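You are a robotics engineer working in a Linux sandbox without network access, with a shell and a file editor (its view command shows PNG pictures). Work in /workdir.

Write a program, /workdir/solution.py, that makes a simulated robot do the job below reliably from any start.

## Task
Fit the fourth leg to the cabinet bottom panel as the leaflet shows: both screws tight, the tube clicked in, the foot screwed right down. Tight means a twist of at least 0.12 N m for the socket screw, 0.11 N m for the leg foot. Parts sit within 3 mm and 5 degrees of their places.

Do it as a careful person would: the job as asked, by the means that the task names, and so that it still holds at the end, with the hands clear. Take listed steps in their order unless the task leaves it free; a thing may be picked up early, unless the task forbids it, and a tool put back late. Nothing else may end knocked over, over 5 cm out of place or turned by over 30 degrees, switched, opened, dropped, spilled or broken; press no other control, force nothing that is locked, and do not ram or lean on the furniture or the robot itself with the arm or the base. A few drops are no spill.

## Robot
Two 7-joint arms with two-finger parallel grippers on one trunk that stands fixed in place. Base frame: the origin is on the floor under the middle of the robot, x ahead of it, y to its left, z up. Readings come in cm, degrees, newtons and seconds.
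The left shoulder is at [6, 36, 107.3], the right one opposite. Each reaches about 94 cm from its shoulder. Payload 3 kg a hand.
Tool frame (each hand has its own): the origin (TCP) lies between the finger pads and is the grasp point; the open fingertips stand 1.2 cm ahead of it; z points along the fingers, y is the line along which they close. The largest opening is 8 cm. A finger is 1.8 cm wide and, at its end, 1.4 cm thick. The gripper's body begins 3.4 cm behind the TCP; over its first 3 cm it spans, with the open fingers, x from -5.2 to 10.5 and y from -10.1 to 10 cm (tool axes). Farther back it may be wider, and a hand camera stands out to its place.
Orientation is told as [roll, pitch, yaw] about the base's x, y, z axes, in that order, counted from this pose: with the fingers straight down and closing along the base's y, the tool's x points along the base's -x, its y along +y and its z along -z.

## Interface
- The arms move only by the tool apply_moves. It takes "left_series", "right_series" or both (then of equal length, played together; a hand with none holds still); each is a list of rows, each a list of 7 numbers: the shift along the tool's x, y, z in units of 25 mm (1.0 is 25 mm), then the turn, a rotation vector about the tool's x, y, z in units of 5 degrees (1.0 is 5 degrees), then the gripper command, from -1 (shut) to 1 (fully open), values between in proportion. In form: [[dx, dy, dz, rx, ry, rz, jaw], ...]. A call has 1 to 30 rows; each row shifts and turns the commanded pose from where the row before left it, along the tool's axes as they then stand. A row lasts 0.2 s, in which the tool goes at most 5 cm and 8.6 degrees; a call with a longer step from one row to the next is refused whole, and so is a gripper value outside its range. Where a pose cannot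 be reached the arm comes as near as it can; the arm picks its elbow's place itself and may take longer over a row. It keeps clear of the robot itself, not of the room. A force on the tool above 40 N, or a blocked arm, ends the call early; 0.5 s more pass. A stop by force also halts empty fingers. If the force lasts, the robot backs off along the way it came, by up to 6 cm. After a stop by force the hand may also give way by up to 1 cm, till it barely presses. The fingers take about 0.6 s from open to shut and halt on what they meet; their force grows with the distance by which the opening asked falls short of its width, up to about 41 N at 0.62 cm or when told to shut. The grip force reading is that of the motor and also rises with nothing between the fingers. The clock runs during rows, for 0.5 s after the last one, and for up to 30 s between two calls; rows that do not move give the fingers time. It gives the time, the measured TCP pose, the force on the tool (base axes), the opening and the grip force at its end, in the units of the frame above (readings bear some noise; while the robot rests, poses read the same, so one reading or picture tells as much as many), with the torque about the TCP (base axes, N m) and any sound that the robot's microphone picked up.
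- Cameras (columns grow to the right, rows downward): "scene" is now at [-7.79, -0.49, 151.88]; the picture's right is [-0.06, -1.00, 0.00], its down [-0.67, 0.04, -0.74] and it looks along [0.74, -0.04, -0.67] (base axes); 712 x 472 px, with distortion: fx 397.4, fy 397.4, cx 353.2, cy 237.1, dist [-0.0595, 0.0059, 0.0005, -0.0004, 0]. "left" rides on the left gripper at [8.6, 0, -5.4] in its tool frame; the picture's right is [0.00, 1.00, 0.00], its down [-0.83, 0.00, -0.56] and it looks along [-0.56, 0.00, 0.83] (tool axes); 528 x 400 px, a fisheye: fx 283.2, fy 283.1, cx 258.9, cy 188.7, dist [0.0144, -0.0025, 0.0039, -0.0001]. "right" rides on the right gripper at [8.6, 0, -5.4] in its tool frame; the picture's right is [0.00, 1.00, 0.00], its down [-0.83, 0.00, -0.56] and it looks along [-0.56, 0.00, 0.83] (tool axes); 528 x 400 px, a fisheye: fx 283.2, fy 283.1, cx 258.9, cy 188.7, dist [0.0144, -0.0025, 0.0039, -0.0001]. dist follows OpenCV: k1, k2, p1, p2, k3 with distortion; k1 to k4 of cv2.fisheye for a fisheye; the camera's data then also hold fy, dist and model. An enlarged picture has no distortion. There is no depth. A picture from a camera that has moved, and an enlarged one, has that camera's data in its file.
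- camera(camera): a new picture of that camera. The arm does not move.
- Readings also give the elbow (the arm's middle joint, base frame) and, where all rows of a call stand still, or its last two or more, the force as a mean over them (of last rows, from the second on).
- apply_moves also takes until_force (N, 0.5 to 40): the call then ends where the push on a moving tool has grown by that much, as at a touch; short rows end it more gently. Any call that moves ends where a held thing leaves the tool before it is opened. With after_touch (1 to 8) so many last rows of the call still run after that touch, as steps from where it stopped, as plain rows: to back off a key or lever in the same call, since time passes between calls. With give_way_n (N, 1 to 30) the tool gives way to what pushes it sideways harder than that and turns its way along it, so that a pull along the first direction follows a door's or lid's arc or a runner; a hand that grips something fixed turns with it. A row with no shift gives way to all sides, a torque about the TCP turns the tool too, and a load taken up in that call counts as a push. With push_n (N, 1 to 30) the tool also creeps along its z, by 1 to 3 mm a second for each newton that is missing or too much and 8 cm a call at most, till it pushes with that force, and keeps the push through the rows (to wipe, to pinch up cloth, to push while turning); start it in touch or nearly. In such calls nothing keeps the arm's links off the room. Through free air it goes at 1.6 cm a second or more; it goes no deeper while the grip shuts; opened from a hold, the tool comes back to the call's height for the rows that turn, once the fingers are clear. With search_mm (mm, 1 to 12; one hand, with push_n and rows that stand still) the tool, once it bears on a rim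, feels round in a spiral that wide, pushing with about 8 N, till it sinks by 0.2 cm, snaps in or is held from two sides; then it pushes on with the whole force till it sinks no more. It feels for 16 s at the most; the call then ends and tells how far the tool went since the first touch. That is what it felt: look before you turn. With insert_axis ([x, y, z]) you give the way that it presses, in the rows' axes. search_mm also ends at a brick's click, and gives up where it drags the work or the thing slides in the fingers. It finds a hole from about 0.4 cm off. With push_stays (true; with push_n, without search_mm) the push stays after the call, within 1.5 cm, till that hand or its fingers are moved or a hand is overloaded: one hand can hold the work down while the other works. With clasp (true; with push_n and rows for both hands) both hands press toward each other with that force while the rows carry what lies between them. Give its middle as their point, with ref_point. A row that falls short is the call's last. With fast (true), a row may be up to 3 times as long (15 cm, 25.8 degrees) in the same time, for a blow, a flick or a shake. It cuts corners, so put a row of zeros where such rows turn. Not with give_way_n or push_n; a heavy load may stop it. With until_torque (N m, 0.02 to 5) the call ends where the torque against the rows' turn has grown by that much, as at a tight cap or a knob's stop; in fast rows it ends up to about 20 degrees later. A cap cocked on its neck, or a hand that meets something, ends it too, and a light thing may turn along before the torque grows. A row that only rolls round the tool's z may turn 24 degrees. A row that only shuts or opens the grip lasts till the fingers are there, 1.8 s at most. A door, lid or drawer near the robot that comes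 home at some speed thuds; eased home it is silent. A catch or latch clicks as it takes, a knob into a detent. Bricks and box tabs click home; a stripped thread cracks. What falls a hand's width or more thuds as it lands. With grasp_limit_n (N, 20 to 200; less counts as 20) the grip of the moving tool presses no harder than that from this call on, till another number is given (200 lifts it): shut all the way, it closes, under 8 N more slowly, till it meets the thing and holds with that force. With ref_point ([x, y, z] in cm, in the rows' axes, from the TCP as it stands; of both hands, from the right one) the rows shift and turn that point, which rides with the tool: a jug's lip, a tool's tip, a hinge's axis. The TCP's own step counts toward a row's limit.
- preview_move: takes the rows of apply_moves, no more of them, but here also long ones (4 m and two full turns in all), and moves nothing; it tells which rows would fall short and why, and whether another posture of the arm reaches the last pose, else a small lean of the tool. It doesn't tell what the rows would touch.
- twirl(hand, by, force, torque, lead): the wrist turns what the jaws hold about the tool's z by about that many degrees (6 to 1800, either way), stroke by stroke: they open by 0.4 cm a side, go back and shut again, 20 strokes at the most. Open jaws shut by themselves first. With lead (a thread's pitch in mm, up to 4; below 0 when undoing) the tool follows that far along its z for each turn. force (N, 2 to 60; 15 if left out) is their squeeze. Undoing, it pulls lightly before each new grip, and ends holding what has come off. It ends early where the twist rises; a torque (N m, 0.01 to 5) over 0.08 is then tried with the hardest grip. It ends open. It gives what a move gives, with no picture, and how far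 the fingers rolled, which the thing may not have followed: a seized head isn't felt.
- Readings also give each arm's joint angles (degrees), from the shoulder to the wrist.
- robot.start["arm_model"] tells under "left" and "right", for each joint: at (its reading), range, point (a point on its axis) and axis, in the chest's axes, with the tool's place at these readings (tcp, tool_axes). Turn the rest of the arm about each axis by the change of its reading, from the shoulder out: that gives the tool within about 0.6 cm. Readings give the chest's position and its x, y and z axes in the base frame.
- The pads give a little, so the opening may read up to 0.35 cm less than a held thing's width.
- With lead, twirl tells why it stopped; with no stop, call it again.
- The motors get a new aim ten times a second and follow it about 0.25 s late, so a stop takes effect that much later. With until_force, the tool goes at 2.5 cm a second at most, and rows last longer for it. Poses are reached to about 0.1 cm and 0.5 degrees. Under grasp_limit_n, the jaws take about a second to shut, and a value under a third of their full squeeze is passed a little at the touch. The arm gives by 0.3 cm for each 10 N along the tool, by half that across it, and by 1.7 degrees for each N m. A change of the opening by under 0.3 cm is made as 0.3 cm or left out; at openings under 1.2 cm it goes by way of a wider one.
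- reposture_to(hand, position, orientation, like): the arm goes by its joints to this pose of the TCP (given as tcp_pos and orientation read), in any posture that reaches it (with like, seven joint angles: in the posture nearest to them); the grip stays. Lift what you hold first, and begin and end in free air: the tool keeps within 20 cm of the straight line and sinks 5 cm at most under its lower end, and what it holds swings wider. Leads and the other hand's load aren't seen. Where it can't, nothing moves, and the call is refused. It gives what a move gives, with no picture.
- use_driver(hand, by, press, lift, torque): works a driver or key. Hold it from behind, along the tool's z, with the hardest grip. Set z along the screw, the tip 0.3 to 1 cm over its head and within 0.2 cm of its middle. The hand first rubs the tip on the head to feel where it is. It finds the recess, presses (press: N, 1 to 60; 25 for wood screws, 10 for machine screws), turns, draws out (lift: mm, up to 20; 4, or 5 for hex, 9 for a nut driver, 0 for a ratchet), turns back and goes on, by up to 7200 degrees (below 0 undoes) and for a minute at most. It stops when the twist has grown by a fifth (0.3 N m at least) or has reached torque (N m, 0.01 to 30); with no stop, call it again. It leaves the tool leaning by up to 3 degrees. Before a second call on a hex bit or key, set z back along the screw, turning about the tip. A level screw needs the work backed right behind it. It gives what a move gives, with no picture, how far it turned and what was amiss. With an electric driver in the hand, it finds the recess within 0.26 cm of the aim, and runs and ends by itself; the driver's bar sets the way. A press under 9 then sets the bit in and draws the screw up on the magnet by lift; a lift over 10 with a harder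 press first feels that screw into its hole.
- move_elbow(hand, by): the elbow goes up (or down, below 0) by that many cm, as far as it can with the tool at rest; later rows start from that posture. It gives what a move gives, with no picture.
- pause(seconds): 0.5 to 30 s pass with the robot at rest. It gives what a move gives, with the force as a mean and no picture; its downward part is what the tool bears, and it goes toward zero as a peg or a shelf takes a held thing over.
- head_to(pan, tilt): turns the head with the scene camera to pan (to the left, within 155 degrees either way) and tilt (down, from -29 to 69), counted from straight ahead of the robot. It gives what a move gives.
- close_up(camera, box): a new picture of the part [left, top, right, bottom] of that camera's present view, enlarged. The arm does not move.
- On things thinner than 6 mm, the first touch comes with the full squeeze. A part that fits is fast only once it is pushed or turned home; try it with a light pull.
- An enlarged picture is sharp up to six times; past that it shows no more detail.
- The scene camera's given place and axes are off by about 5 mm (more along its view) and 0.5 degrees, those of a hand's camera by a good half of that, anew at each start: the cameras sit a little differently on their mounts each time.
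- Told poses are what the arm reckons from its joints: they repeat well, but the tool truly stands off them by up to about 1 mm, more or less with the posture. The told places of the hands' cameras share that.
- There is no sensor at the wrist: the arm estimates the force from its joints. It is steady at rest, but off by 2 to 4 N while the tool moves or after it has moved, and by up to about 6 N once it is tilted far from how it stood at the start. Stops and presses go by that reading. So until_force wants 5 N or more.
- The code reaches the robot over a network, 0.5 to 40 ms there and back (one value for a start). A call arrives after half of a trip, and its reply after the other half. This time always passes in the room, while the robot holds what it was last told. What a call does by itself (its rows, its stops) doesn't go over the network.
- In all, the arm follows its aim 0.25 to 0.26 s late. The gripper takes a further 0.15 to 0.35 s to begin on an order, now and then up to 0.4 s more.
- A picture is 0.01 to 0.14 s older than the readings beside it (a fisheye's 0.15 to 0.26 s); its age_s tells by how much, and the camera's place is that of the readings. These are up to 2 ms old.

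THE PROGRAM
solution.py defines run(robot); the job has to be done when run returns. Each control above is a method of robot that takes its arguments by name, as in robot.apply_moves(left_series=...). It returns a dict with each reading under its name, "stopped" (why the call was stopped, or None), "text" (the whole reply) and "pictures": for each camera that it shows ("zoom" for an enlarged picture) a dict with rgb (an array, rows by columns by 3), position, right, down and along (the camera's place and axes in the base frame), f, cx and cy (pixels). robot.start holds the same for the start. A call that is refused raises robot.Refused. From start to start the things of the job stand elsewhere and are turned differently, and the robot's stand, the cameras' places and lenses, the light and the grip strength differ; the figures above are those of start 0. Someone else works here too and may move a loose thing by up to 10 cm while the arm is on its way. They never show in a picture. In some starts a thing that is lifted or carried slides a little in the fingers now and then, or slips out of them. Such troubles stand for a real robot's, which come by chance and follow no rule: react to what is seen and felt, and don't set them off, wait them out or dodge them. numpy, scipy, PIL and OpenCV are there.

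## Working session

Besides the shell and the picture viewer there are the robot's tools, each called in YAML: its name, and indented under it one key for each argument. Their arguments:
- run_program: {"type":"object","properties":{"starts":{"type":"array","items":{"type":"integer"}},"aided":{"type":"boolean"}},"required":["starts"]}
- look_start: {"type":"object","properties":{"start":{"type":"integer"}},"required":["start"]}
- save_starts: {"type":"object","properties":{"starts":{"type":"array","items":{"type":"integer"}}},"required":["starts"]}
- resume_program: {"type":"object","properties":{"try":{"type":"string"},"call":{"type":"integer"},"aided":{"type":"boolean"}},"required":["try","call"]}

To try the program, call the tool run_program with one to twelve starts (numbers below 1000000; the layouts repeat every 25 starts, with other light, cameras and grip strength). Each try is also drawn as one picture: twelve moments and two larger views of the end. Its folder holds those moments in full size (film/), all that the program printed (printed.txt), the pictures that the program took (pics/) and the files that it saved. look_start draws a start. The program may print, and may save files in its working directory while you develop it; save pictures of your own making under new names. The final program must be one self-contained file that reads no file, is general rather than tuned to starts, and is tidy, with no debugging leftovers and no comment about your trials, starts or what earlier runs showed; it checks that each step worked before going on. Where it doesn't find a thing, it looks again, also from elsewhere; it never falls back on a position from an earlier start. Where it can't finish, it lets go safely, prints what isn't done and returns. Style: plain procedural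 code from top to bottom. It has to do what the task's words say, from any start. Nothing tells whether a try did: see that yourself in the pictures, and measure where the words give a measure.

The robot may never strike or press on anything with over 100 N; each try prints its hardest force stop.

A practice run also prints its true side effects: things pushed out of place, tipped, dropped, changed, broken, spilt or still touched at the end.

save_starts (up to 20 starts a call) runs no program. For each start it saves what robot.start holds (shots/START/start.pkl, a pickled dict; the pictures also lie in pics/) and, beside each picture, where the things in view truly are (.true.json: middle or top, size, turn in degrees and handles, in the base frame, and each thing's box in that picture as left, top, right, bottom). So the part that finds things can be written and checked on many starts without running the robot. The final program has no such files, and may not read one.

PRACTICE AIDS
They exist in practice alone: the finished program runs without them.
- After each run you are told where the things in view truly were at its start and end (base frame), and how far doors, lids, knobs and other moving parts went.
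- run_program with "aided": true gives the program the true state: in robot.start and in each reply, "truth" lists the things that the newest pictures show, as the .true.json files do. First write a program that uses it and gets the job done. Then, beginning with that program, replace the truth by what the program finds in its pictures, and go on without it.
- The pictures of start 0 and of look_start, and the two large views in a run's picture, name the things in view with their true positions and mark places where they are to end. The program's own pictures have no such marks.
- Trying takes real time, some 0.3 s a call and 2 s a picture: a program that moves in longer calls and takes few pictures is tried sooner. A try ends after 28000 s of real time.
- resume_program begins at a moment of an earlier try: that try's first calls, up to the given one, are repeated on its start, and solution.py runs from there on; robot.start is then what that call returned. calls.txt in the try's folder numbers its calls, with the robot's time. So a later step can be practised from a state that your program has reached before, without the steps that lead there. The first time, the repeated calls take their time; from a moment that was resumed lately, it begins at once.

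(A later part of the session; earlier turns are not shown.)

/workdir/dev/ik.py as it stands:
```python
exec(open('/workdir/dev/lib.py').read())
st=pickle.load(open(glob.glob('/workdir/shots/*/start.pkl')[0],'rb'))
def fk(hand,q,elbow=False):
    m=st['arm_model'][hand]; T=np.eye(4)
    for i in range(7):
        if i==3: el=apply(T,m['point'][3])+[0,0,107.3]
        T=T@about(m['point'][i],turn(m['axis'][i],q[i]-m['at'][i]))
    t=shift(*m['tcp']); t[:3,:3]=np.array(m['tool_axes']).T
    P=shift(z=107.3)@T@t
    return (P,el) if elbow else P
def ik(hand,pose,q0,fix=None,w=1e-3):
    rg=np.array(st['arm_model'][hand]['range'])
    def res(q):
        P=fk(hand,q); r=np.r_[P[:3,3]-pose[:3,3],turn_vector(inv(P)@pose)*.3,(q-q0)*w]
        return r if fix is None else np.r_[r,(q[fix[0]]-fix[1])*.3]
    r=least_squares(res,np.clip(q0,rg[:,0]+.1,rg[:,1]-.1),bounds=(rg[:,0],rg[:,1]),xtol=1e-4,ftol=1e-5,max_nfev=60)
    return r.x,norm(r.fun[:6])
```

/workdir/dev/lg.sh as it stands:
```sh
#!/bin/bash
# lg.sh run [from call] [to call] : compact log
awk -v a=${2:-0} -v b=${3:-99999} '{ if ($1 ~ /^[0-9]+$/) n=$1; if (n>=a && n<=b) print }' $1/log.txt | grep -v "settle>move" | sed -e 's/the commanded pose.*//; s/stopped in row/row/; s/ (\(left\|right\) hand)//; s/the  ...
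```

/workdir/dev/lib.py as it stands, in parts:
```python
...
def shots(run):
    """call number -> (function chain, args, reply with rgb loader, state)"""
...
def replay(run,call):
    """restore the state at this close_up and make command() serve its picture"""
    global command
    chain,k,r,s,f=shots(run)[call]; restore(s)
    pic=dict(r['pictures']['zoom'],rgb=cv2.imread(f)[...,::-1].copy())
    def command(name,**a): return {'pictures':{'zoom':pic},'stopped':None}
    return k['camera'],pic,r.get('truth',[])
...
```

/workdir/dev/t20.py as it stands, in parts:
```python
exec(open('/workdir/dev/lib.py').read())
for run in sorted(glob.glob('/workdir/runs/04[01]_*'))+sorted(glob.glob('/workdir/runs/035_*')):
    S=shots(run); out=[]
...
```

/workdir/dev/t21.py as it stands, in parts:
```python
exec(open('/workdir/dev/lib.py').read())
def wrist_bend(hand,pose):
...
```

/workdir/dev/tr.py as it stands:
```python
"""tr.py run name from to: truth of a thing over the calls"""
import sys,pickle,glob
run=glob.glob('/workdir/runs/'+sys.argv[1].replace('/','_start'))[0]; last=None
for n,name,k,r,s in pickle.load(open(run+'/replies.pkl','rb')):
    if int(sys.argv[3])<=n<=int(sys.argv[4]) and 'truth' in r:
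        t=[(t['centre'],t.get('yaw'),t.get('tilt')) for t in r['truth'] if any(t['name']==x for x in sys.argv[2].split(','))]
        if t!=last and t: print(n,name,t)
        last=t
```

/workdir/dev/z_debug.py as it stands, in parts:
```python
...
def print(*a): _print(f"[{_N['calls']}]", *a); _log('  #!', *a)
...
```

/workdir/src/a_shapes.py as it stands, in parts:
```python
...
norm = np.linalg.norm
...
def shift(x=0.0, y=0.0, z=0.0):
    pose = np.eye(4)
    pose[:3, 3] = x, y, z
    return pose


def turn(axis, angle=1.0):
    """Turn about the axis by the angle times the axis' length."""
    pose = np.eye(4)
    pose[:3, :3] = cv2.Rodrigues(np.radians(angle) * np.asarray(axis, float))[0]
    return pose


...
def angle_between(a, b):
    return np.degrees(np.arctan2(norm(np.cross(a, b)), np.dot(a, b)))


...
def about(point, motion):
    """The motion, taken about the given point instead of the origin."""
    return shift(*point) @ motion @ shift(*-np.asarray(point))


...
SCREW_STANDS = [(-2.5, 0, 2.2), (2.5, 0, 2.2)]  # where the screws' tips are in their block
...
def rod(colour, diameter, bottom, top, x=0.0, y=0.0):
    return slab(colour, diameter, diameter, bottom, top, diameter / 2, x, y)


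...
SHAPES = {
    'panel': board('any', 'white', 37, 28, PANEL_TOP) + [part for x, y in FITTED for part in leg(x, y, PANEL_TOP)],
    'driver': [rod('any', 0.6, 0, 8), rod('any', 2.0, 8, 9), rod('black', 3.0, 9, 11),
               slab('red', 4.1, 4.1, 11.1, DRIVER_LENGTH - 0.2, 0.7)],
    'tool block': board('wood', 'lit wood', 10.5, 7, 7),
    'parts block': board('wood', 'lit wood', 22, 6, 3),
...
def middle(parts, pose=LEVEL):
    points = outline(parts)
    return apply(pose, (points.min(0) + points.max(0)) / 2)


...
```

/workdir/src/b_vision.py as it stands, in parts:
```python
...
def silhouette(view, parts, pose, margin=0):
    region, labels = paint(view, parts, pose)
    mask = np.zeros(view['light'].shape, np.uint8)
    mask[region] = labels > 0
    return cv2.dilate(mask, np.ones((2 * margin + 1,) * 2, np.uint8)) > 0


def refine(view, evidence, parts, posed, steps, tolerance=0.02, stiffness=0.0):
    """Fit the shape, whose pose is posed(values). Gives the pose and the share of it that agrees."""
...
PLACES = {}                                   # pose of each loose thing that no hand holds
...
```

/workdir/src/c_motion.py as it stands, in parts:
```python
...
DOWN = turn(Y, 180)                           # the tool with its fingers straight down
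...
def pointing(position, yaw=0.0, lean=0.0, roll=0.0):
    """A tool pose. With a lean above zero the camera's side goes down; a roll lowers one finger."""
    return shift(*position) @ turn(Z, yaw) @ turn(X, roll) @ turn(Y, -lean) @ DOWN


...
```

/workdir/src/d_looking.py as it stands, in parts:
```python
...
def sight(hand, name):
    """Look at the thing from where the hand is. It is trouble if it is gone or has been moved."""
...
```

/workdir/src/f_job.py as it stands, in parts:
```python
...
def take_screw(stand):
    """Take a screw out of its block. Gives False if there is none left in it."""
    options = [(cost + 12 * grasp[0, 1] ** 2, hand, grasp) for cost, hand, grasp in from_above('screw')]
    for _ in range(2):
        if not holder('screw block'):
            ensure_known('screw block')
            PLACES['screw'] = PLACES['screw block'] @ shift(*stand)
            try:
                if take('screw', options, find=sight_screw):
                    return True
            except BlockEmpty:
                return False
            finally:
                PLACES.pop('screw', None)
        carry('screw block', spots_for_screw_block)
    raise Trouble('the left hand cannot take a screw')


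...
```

```bash
cd /workdir; python3 - <<'EOF'
exec(open('/workdir/dev/ik.py').read())
for p,yaw in (((62,-8,108),28),((66,-8,108),28),((60,-14,110),25)):
    P=pointing(p,yaw,62); print(p,ik('right',P,np.array([35,35,-20,85,-15,-20,20.])), Rotation.from_matrix((P@DOWN)[:3,:3]).as_euler('xyz',degrees=True))
EOF
W=165 dev/lg.sh runs/042_start138 78 215 | grep -v "close_up\|outline\|travel" | cut -c1-150 | sed 's/ F\[/ [/; s/ j\[.*\]//' | head -70; python3 dev/tr.py 042/138 "socket screw" 75 300 | cut -c1-110 | awk 'NR%2' | head -40
```

```text
(62, -8, 108) (array([ 42.95,   7.96, -19.65, 139.03, -10.86, -29.09,   9.75]), np.float64(0.0003148496150898591)) [ -0. -62.  28.]
(66, -8, 108) (array([ 38.28,  13.27, -19.15, 130.98, -20.86, -27.41,  18.58]), np.float64(0.00013570222189344025)) [ -0. -62.  28.]
(60, -14, 110) (array([ 36.18,  -1.22, -17.38, 146.82, -11.38, -27.96,   6.84]), np.float64(0.00037760157646105145)) [ -0. -62.  25.]
79 t95 take>grip>move R [76.89 -0.51 76.25] [ 0 -15 78] [1 0 0] w6.2
80 t96 take>grip>set_opening R [76.82 -0.54 76.23] [ 0 -15 78] [-1 0 0] w4.98
81 t98 lift>take>move R [76.85 -0.53 80.23] [ 0 -15 78] [ 0 0 -2] w3.98 |stopped: row 3: the held thing left the tool; 
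 #! Trouble: the screw block slipped out of the right hand
82 t99 recover>move R [76.83 -0.55 85.16] [ 0 -15 78] [ 0 1 -1] w0.0
 # seen screw block err [ 0.02 -0.33 0. ] tilt 0.0/0 yaw 0.4
93 t115 take>grip>move R [76.89 0.27 76.35] [ 0 -15 80] [ 0 0 -1] w6.21
94 t116 take>grip>set_opening R [76.88 0.28 76.33] [ 0 -15 80] [ 0 0 -1] w4.99
95 t117 lift>take>move R [76.85 0.26 80.23] [ 0 -15 80] [ 0 1 -4] w4.99
98 t122 carry>set_down>move R [66.86 9.82 76.33] [ 0 -15 40] [-1 0 0] w4.98 |stopped: row 7: TOUCH; 
99 t123 set_down>release>set_opening R [66.86 9.82 76.33] [ 0 -15 40] [0 0 0] w6.18
100 t124 set_down>release>move R [65.63 8.74 82.11] [ 0 -15 40] [ 0 0 -2] w6.18
 # seen parts block err [0.07 0.03 0. ] tilt 0.0/0 yaw -0.2
 # seen screw block err [ 0.07 -0. 0. ] tilt 0.0/0 yaw -0.3
 # seen foot err [-0.09 -0.39 -0.22] tilt 60.0/5 yaw -55.6
 # screw screw err [-0.18 0.08 0.06] tilt 0.0/22 yaw 26.1
 # seen parts block err [0.02 0.03 0. ] tilt 0.0/0 yaw -0.5
 # seen screw block err [ 0.05 -0.04 0. ] tilt 0.0/0 yaw -0.2
 # screw screw err [-0.19 0.09 0.05] tilt 0.0/22 yaw 23.8
115 t142 take>grip>move L [62.45 6.23 79.14] [ 0 0 -96] [-1 0 1] w3.08
116 t144 take>grip>move L [62.54 6.19 78.72] [ 0 0 -96] [ 0 -1 0] w3.08
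117 t146 take>grip>set_opening L [62.55 6.19 78.73] [ 0 0 -96] [ 0 -1 0] w0.98
118 t147 take_screw>take>move L [62.54 6.22 82.73] [ 0 0 -96] [ 0 -1 -1] w0.98
 # seat [77.71 10.73 75.9 ] -79.90 socket err [0.11 0.03 0.05] tilt 0.0/0 yaw 0.1
 # load [-0.01 -0.14 2.49] [ 0. 0.05 -1. ] screw err [0.04 0.05 0.07] tilt 3.1/6 yaw 23.7
130 t157 set_screws>lower_into>move L [77.1 13.95 78.32] [ 3 0 -80] [ 0 -1 0] w0.98 |stopped: row 8: TOUCH; 
131 t158 set_screws>feel_screw>set_opening L [77.1 13.95 78.32] [ 3 0 -80] [ 0 -1 0] w2.18
132 t159 set_screws>feel_screw>move L [77.1 14.07 78.34] [ 0 0 -80] [-1 -1 0] w2.18
133 t160 set_screws>feel_screw>set_opening L [77.12 14.05 78.37] [ 0 0 -80] [0 0 0] w0.99
134 t161 set_screws>feel_screw>set_opening L [77.12 14.06 78.37] [ 0 0 -80] [ 0 0 -1] w2.19
135 t163 set_screws>feel_screw>move L [77.08 13.96 84.18] [ 0 0 -80] [ 1 -2 0] w2.19
 # felt True
 # seen parts block err [-0.01 -0. 0. ] tilt 0.0/0 yaw -0.4
 # seen screw block err [ 0.04 -0.02 0. ] tilt 0.0/0 yaw -0.5
 # screw screw err [ 0.19 -0.74 -0.01] tilt 0.0/75 yaw -7.9
143 t170 take>grip>move L [66.36 9.37 79.34] [ 0 0 -166] [ 0 -1 4] w3.09
144 t172 take>grip>move L [66.43 9.38 79.35] [ 0 0 -166] [-1 0 1] w3.09 |stopped: row 7: TOUCH; 
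145 t173 take>grip>move L [66.27 9.33 83.61] [ 0 0 -166] [-1 -2 0] w3.09
 #! Trouble: the left hand did not get hold of the screw
146 t175 recover>move L [66.33 9.32 88.61] [ 0 0 -166] [ 1 -1 -1] w3.09
 # seen parts block err [-0.01 0.01 0. ] tilt 0.0/0 yaw -0.7
 # seen screw block err [ 0.04 -0.01 0. ] tilt 0.0/0 yaw -0.9
 # screw screw err [ 0.2 -0.66 -0.01] tilt 0.0/74 yaw -7.4
157 t190 take>grip>move L [66.47 9.31 79.32] [ 0 0 -167] [0 0 4] w3.09
158 t192 take>grip>move L [66.51 9.32 79.33] [ 0 0 -166] [-1 -1 2] w3.09 |stopped: row 6: TOUCH; 
159 t192 take>grip>move L [66.38 9.36 83.65] [ 0 0 -166] [ 1 0 -1] w3.09
 #! Trouble: the left hand did not get hold of the screw
160 t194 recover>move L [66.41 9.35 88.67] [ 0 0 -166] [-2 -2 -1] w3.09
 # seen parts block err [0.01 0.06 0. ] tilt 0.0/0 yaw -0.4
 # seen screw block err [ 0.04 -0.01 0. ] tilt 0.0/0 yaw 0.1
 # screw screw err [ 0.14 -0.67 -0.01] tilt 0.0/74 yaw -8.9
172 t208 take>grip>move L [66.36 9.41 79.27] [ 0 0 -168] [0 0 1] w3.09
173 t209 take>grip>move L [66.36 9.38 79.02] [ 0 0 -168] [0 0 2] w3.09 |stopped: row 6: TOUCH; 
174 t212 take>grip>set_opening L [66.34 9.41 79.02] [ 0 0 -168] [ 0 -1 0] w0.32
175 t213 take_screw>take>move L [66.36 9.42 82.98] [ 0 0 -168] [ 0 -1 0] w0.32
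 # seat [77.81 10.69 75.9 ] -79.47 socket err [ 0.01 -0.01 0.05] tilt 0.0/0 yaw -0.5
 # load [-0.2 0.09 2.41] [ 0.05 -0.02 -1. ] screw err [-0.66 0.62 0.21] tilt 3.3/89 yaw 0.1
187 t224 set_screws>lower_into>move L [78.39 7.51 78.4 ] [ -2 3 -79] [ 1 -1 1] w0.32 |stopped: row 7: TOUCH; 
188 t225 set_screws>feel_screw>set_opening L [78.39 7.52 78.4 ] [ -2 3 -79] [ 1 -1 1] w2.22
189 t226 set_screws>feel_screw>move L [78.43 7.46 78.27] [ 0 0 -79] [ 0 -1 1] w2.22
190 t228 set_screws>feel_screw>set_opening L [78.43 7.43 78.28] [ 0 0 -79] [ 0 -2 1] w0.33
191 t229 set_screws>feel_screw>set_opening L [78.43 7.43 78.28] [ 0 0 -79] [ 0 -1 1] w2.23
192 t231 set_screws>feel_screw>move L [78.36 7.54 84.26] [ 0 0 -79] [ 1 -1 -1] w2.23
 # felt True
#STEP put the screw block back call 192
 # seen screw block err [-0.2 -0.21 0. ] tilt 0.0/0 yaw 0.4
 # seen screwdriver err [-0.4 -0.84 0. ] tilt 90.0/0 yaw -1.1
204 t248 take>grip>move R [67.62 8.37 76.34] [ 0 -15 32] [ 1 1 -1] w6.18
205 t250 take>grip>set_opening R [67.6 8.38 76.34] [ 0 -15 32] [-1 0 -1] w4.98
206 t251 lift>take>move R [67.6 8.38 80.3 ] [ 0 -15 32] [-2 0 -2] w4.98
75 close_up [([76.7, -1.3, 77.2], 78.0, 0), ([75.6, -6.2, 77.2], 78.0, 0)]
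94 apply_moves [([76.2, 0.1, 77.3], 61.0, 75), ([75.8, -5.1, 77.3], 98.0, 16)]
97 apply_moves [([66.2, 10.0, 79.5], 22.0, 75), ([62.7, 6.0, 79.4], 61.0, 22)]
99 apply_moves [([66.2, 10.1, 77.3], 22.0, 75), ([62.7, 6.1, 77.2], 60.0, 22)]
118 apply_moves [([66.2, 10.1, 77.3], 22.0, 75), ([62.4, 6.2, 81.3], 60.0, 6)]
124 apply_moves [([66.2, 10.1, 77.3], 22.0, 75), ([80.5, 23.6, 78.9], 66.0, 6)]
128 apply_moves [([66.2, 10.1, 77.3], 22.0, 75), ([77.2, 13.9, 79.2], 76.0, 3)]
130 apply_moves [([66.2, 10.1, 77.3], 22.0, 75), ([77.1, 13.9, 76.9], 80.0, 0)]
157 apply_moves [([66.2, 10.0, 77.3], 21.0, 75), ([77.1, 13.9, 76.9], 80.0, 0)]
159 apply_moves [([66.2, 10.0, 77.3], 21.0, 74), ([77.1, 13.9, 76.9], 80.0, 0)]
173 apply_moves [([66.2, 9.9, 77.3], 20.0, 74), ([77.1, 13.9, 76.9], 80.0, 0)]
175 apply_moves [([66.6, 8.6, 81.5], 12.0, 88), ([77.1, 13.9, 76.9], 80.0, 0)]
178 pause [([73.2, 8.6, 85.4], 15.0, 89), ([77.1, 13.9, 76.9], 80.0, 0)]
182 pause [([83.1, 22.0, 78.8], 30.0, 89), ([77.1, 13.9, 76.9], 80.0, 0)]
186 apply_moves [([79.2, 7.8, 77.6], 101.0, 88), ([77.1, 13.9, 76.9], 80.0, 0)]
188 apply_moves [([79.3, 7.7, 76.7], 104.0, 84), ([77.1, 13.9, 76.9], 80.0, 0)]
191 apply_moves [([79.3, 7.6, 76.7], 99.0, 84), ([77.1, 13.9, 76.9], 80.0, 0)]
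269 use_driver [([79.9, 7.4, 76.8], 93.0, 80), ([77.1, 13.9, 75.7], 140.0, 0)]
287 apply_moves [([80.1, 7.8, 80.6], 94.0, 79), ([77.2, 14.2, 78.8], 141.0, 6)]
```

```bash
cd /workdir; cat > dev/t22.py <<'EOF'
exec(open('/workdir/dev/lib.py').read())
def fits_(view,evidence):
    block = PLACES['screw block']
    evidence = {'steel': np.where(silhouette(view, SHAPES['screw block'][1:], block), evidence['steel'], -0.3)}
    shown = [rod('steel', 0.57, 0.8, 1.6)] + SHAPES['screw'][2:]
    return [refine(view, evidence, shown, lambda values: shift(*values[:2]) @ block @ shift(*stand)
                   @ about(0.3 * Z, turn([*values[2:], 0])), (0.06, 0.06, 12, 12), stiffness=0.01) for stand in SCREW_STANDS]
out=[]
for run in sorted(glob.glob('/workdir/runs/04[02]_*')+glob.glob('/workdir/runs/035_*')+glob.glob('/workdir/runs/037_*')):
    for n,v in shots(run).items():
        if 'sight_screw' in v[0]:
            cam,pic,tr=replay(run,n)
            try: vw,ev=sight(cam,'screw block')
            except Trouble: continue
            for p,s in fits_(vw,ev):
                c=middle(SHAPES['screw'],p); T=[t for t in tr if t['name']=='socket screw' and norm(c-t['centre'])<2]
                if T or s>0.2: out.append((T[0]['tilt'] if T else -1,round(s,2),round(angle_between(p[:3,2],Z)),run[-3:],n))
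out.sort(); A=np.array([o[:3] for o in out])
m=(A[:,0]>=0)&(A[:,0]<4); print(m.sum(),np.percentile(A[m,1],(0,5,50)),np.percentile(A[m,2],(50,95,100)))
print([o for o in out if o[0]<0 or o[0]>=4])
EOF
python3 dev/t22.py; W=165 dev/lg.sh runs/042_start138 181 184 | cut -c1-100;  W=165 dev/lg.sh runs/042_start140 286 296 | cut -c1-165
```

```text
67 [0.71 0.8  0.84] [2. 4. 6.]
[(10, 0.79, 13, '128', 104), (10, 0.8, 15, '128', 100), (10, 0.86, 11, '123', 103), (10, 0.88, 14, '128', 76), (10, 0.89, 11, '123', 79), (11, 0.83, 10, '134', 116), (11, 0.84, 12, '134', 120), (12, 0.75, 14, '124', 91), (12, 0.76, 13, '136', 86), (12, 0.78, 10, '130', 79), (12, 0.78, 15, '130', 75), (12, 0.8, 13, '136', 90), (12, 0.81, 12, '124', 95), (12, 0.84, 10, '140', 161), (12, 0.84, 12, '140', 165), (12, 0.86, 12, '123', 79), (12, 0.89, 11, '140', 131), (13, 0.85, 12, '131', 70), (14, 0.67, 12, '124', 91), (14, 0.69, 14, '124', 128), (14, 0.72, 13, '124', 95), (14, 0.78, 13, '124', 132), (16, 0.81, 16, '134', 120), (16, 0.86, 14, '134', 140), (16, 0.92, 15, '134', 116), (16, 0.94, 15, '134', 136), (18, 0.8, 19, '134', 138), (18, 0.8, 22, '134', 142), (21, 0.81, 18, '133', 141), (21, 0.85, 17, '133', 137), (21, 0.9, 17, '133', 109), (22, 0.78, 17, '138', 110), (22, 0.87, 18, '138', 106), (74, 0.61, 50, '138', 153), (74, 0.62, 50, '138', 167), (75, 0.39, 17, '138', 106), (75, 0.6, 50, '138', 139), (75, 0.64, 52, '138', 110), (79, 0.27, 43, '134', 183)]
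181 t217 show_load>go_to_any>travel L [82.55 22.77 80.39] [ 0 0 -150] F[ 1 -2 0] w0.32 j[ 32 -33 63 
183 t218 measure_load>show_load>look close_up
 # outline share 0.70
 # load [-0.2 0.09 2.41] [ 0.05 -0.02 -1. ] screw err [-0.66 0.62 0.21] tilt 3.3/89 yaw 0.1
286 t380 hand_over>release>set_opening L [76.22 8.02 96.85] [ 0 0 -145] F[ 2 1 -1] w7.99 j[ 45 -36 74 -108]
287 t382 hand_over>release>move L [ 76.11 8.01 103.83] [ 0 0 -145] F[2 0 0] w7.99 j[ 45 -34 82 -110]
289 t385 park>go>travel L [ 40.07 55.1 103.92] [ 0 0 -110] F[2 0 0] w7.99 j[ 29 16 57 -153]
291 t388 return_driver>go>travel R [85.22 -7.93 98.23] [ 0 -62 2] F[ 0 -2 -1] w4.88 j[ 0 129 -31 -120] |stopped: INJECTED: the held thing left the tool |right hand o
 #! Trouble: the driver slipped out of the right hand
292 t388 go>travel>within_reach preview_move |right hand would fall short: row 10, 11, 12, 13, 14, 15, 16 (row 10: joint 5, 6 at its end (1 is at the shoulder); shor
293 t388 go>travel>within_reach preview_move |right hand would fall short: row 2, 12, 13, 14, 15, 16, 17, 18 (row 2: joint 6 at its end (1 is at the shoulder); short
 #! Trouble: the right hand finds no way
294 t388 go>travel>within_reach preview_move |right hand would fall short: row 10, 11, 12, 13, 14, 15, 16 (row 10: joint 5, 6 at its end (1 is at the shoulder); shor
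295 t388 go>travel>within_reach preview_move |right hand would fall short: row 2, 12, 13, 14, 15, 16, 17, 18 (row 2: joint 6 at its end (1 is at the shoulder); short
 #! Trouble: the right hand finds no way
296 t388 go>travel>within_reach preview_move |right hand would fall short: row 10, 11, 12, 13, 14, 15, 16 (row 10: joint 5, 6 at its end (1 is at the shoulder); shor
```

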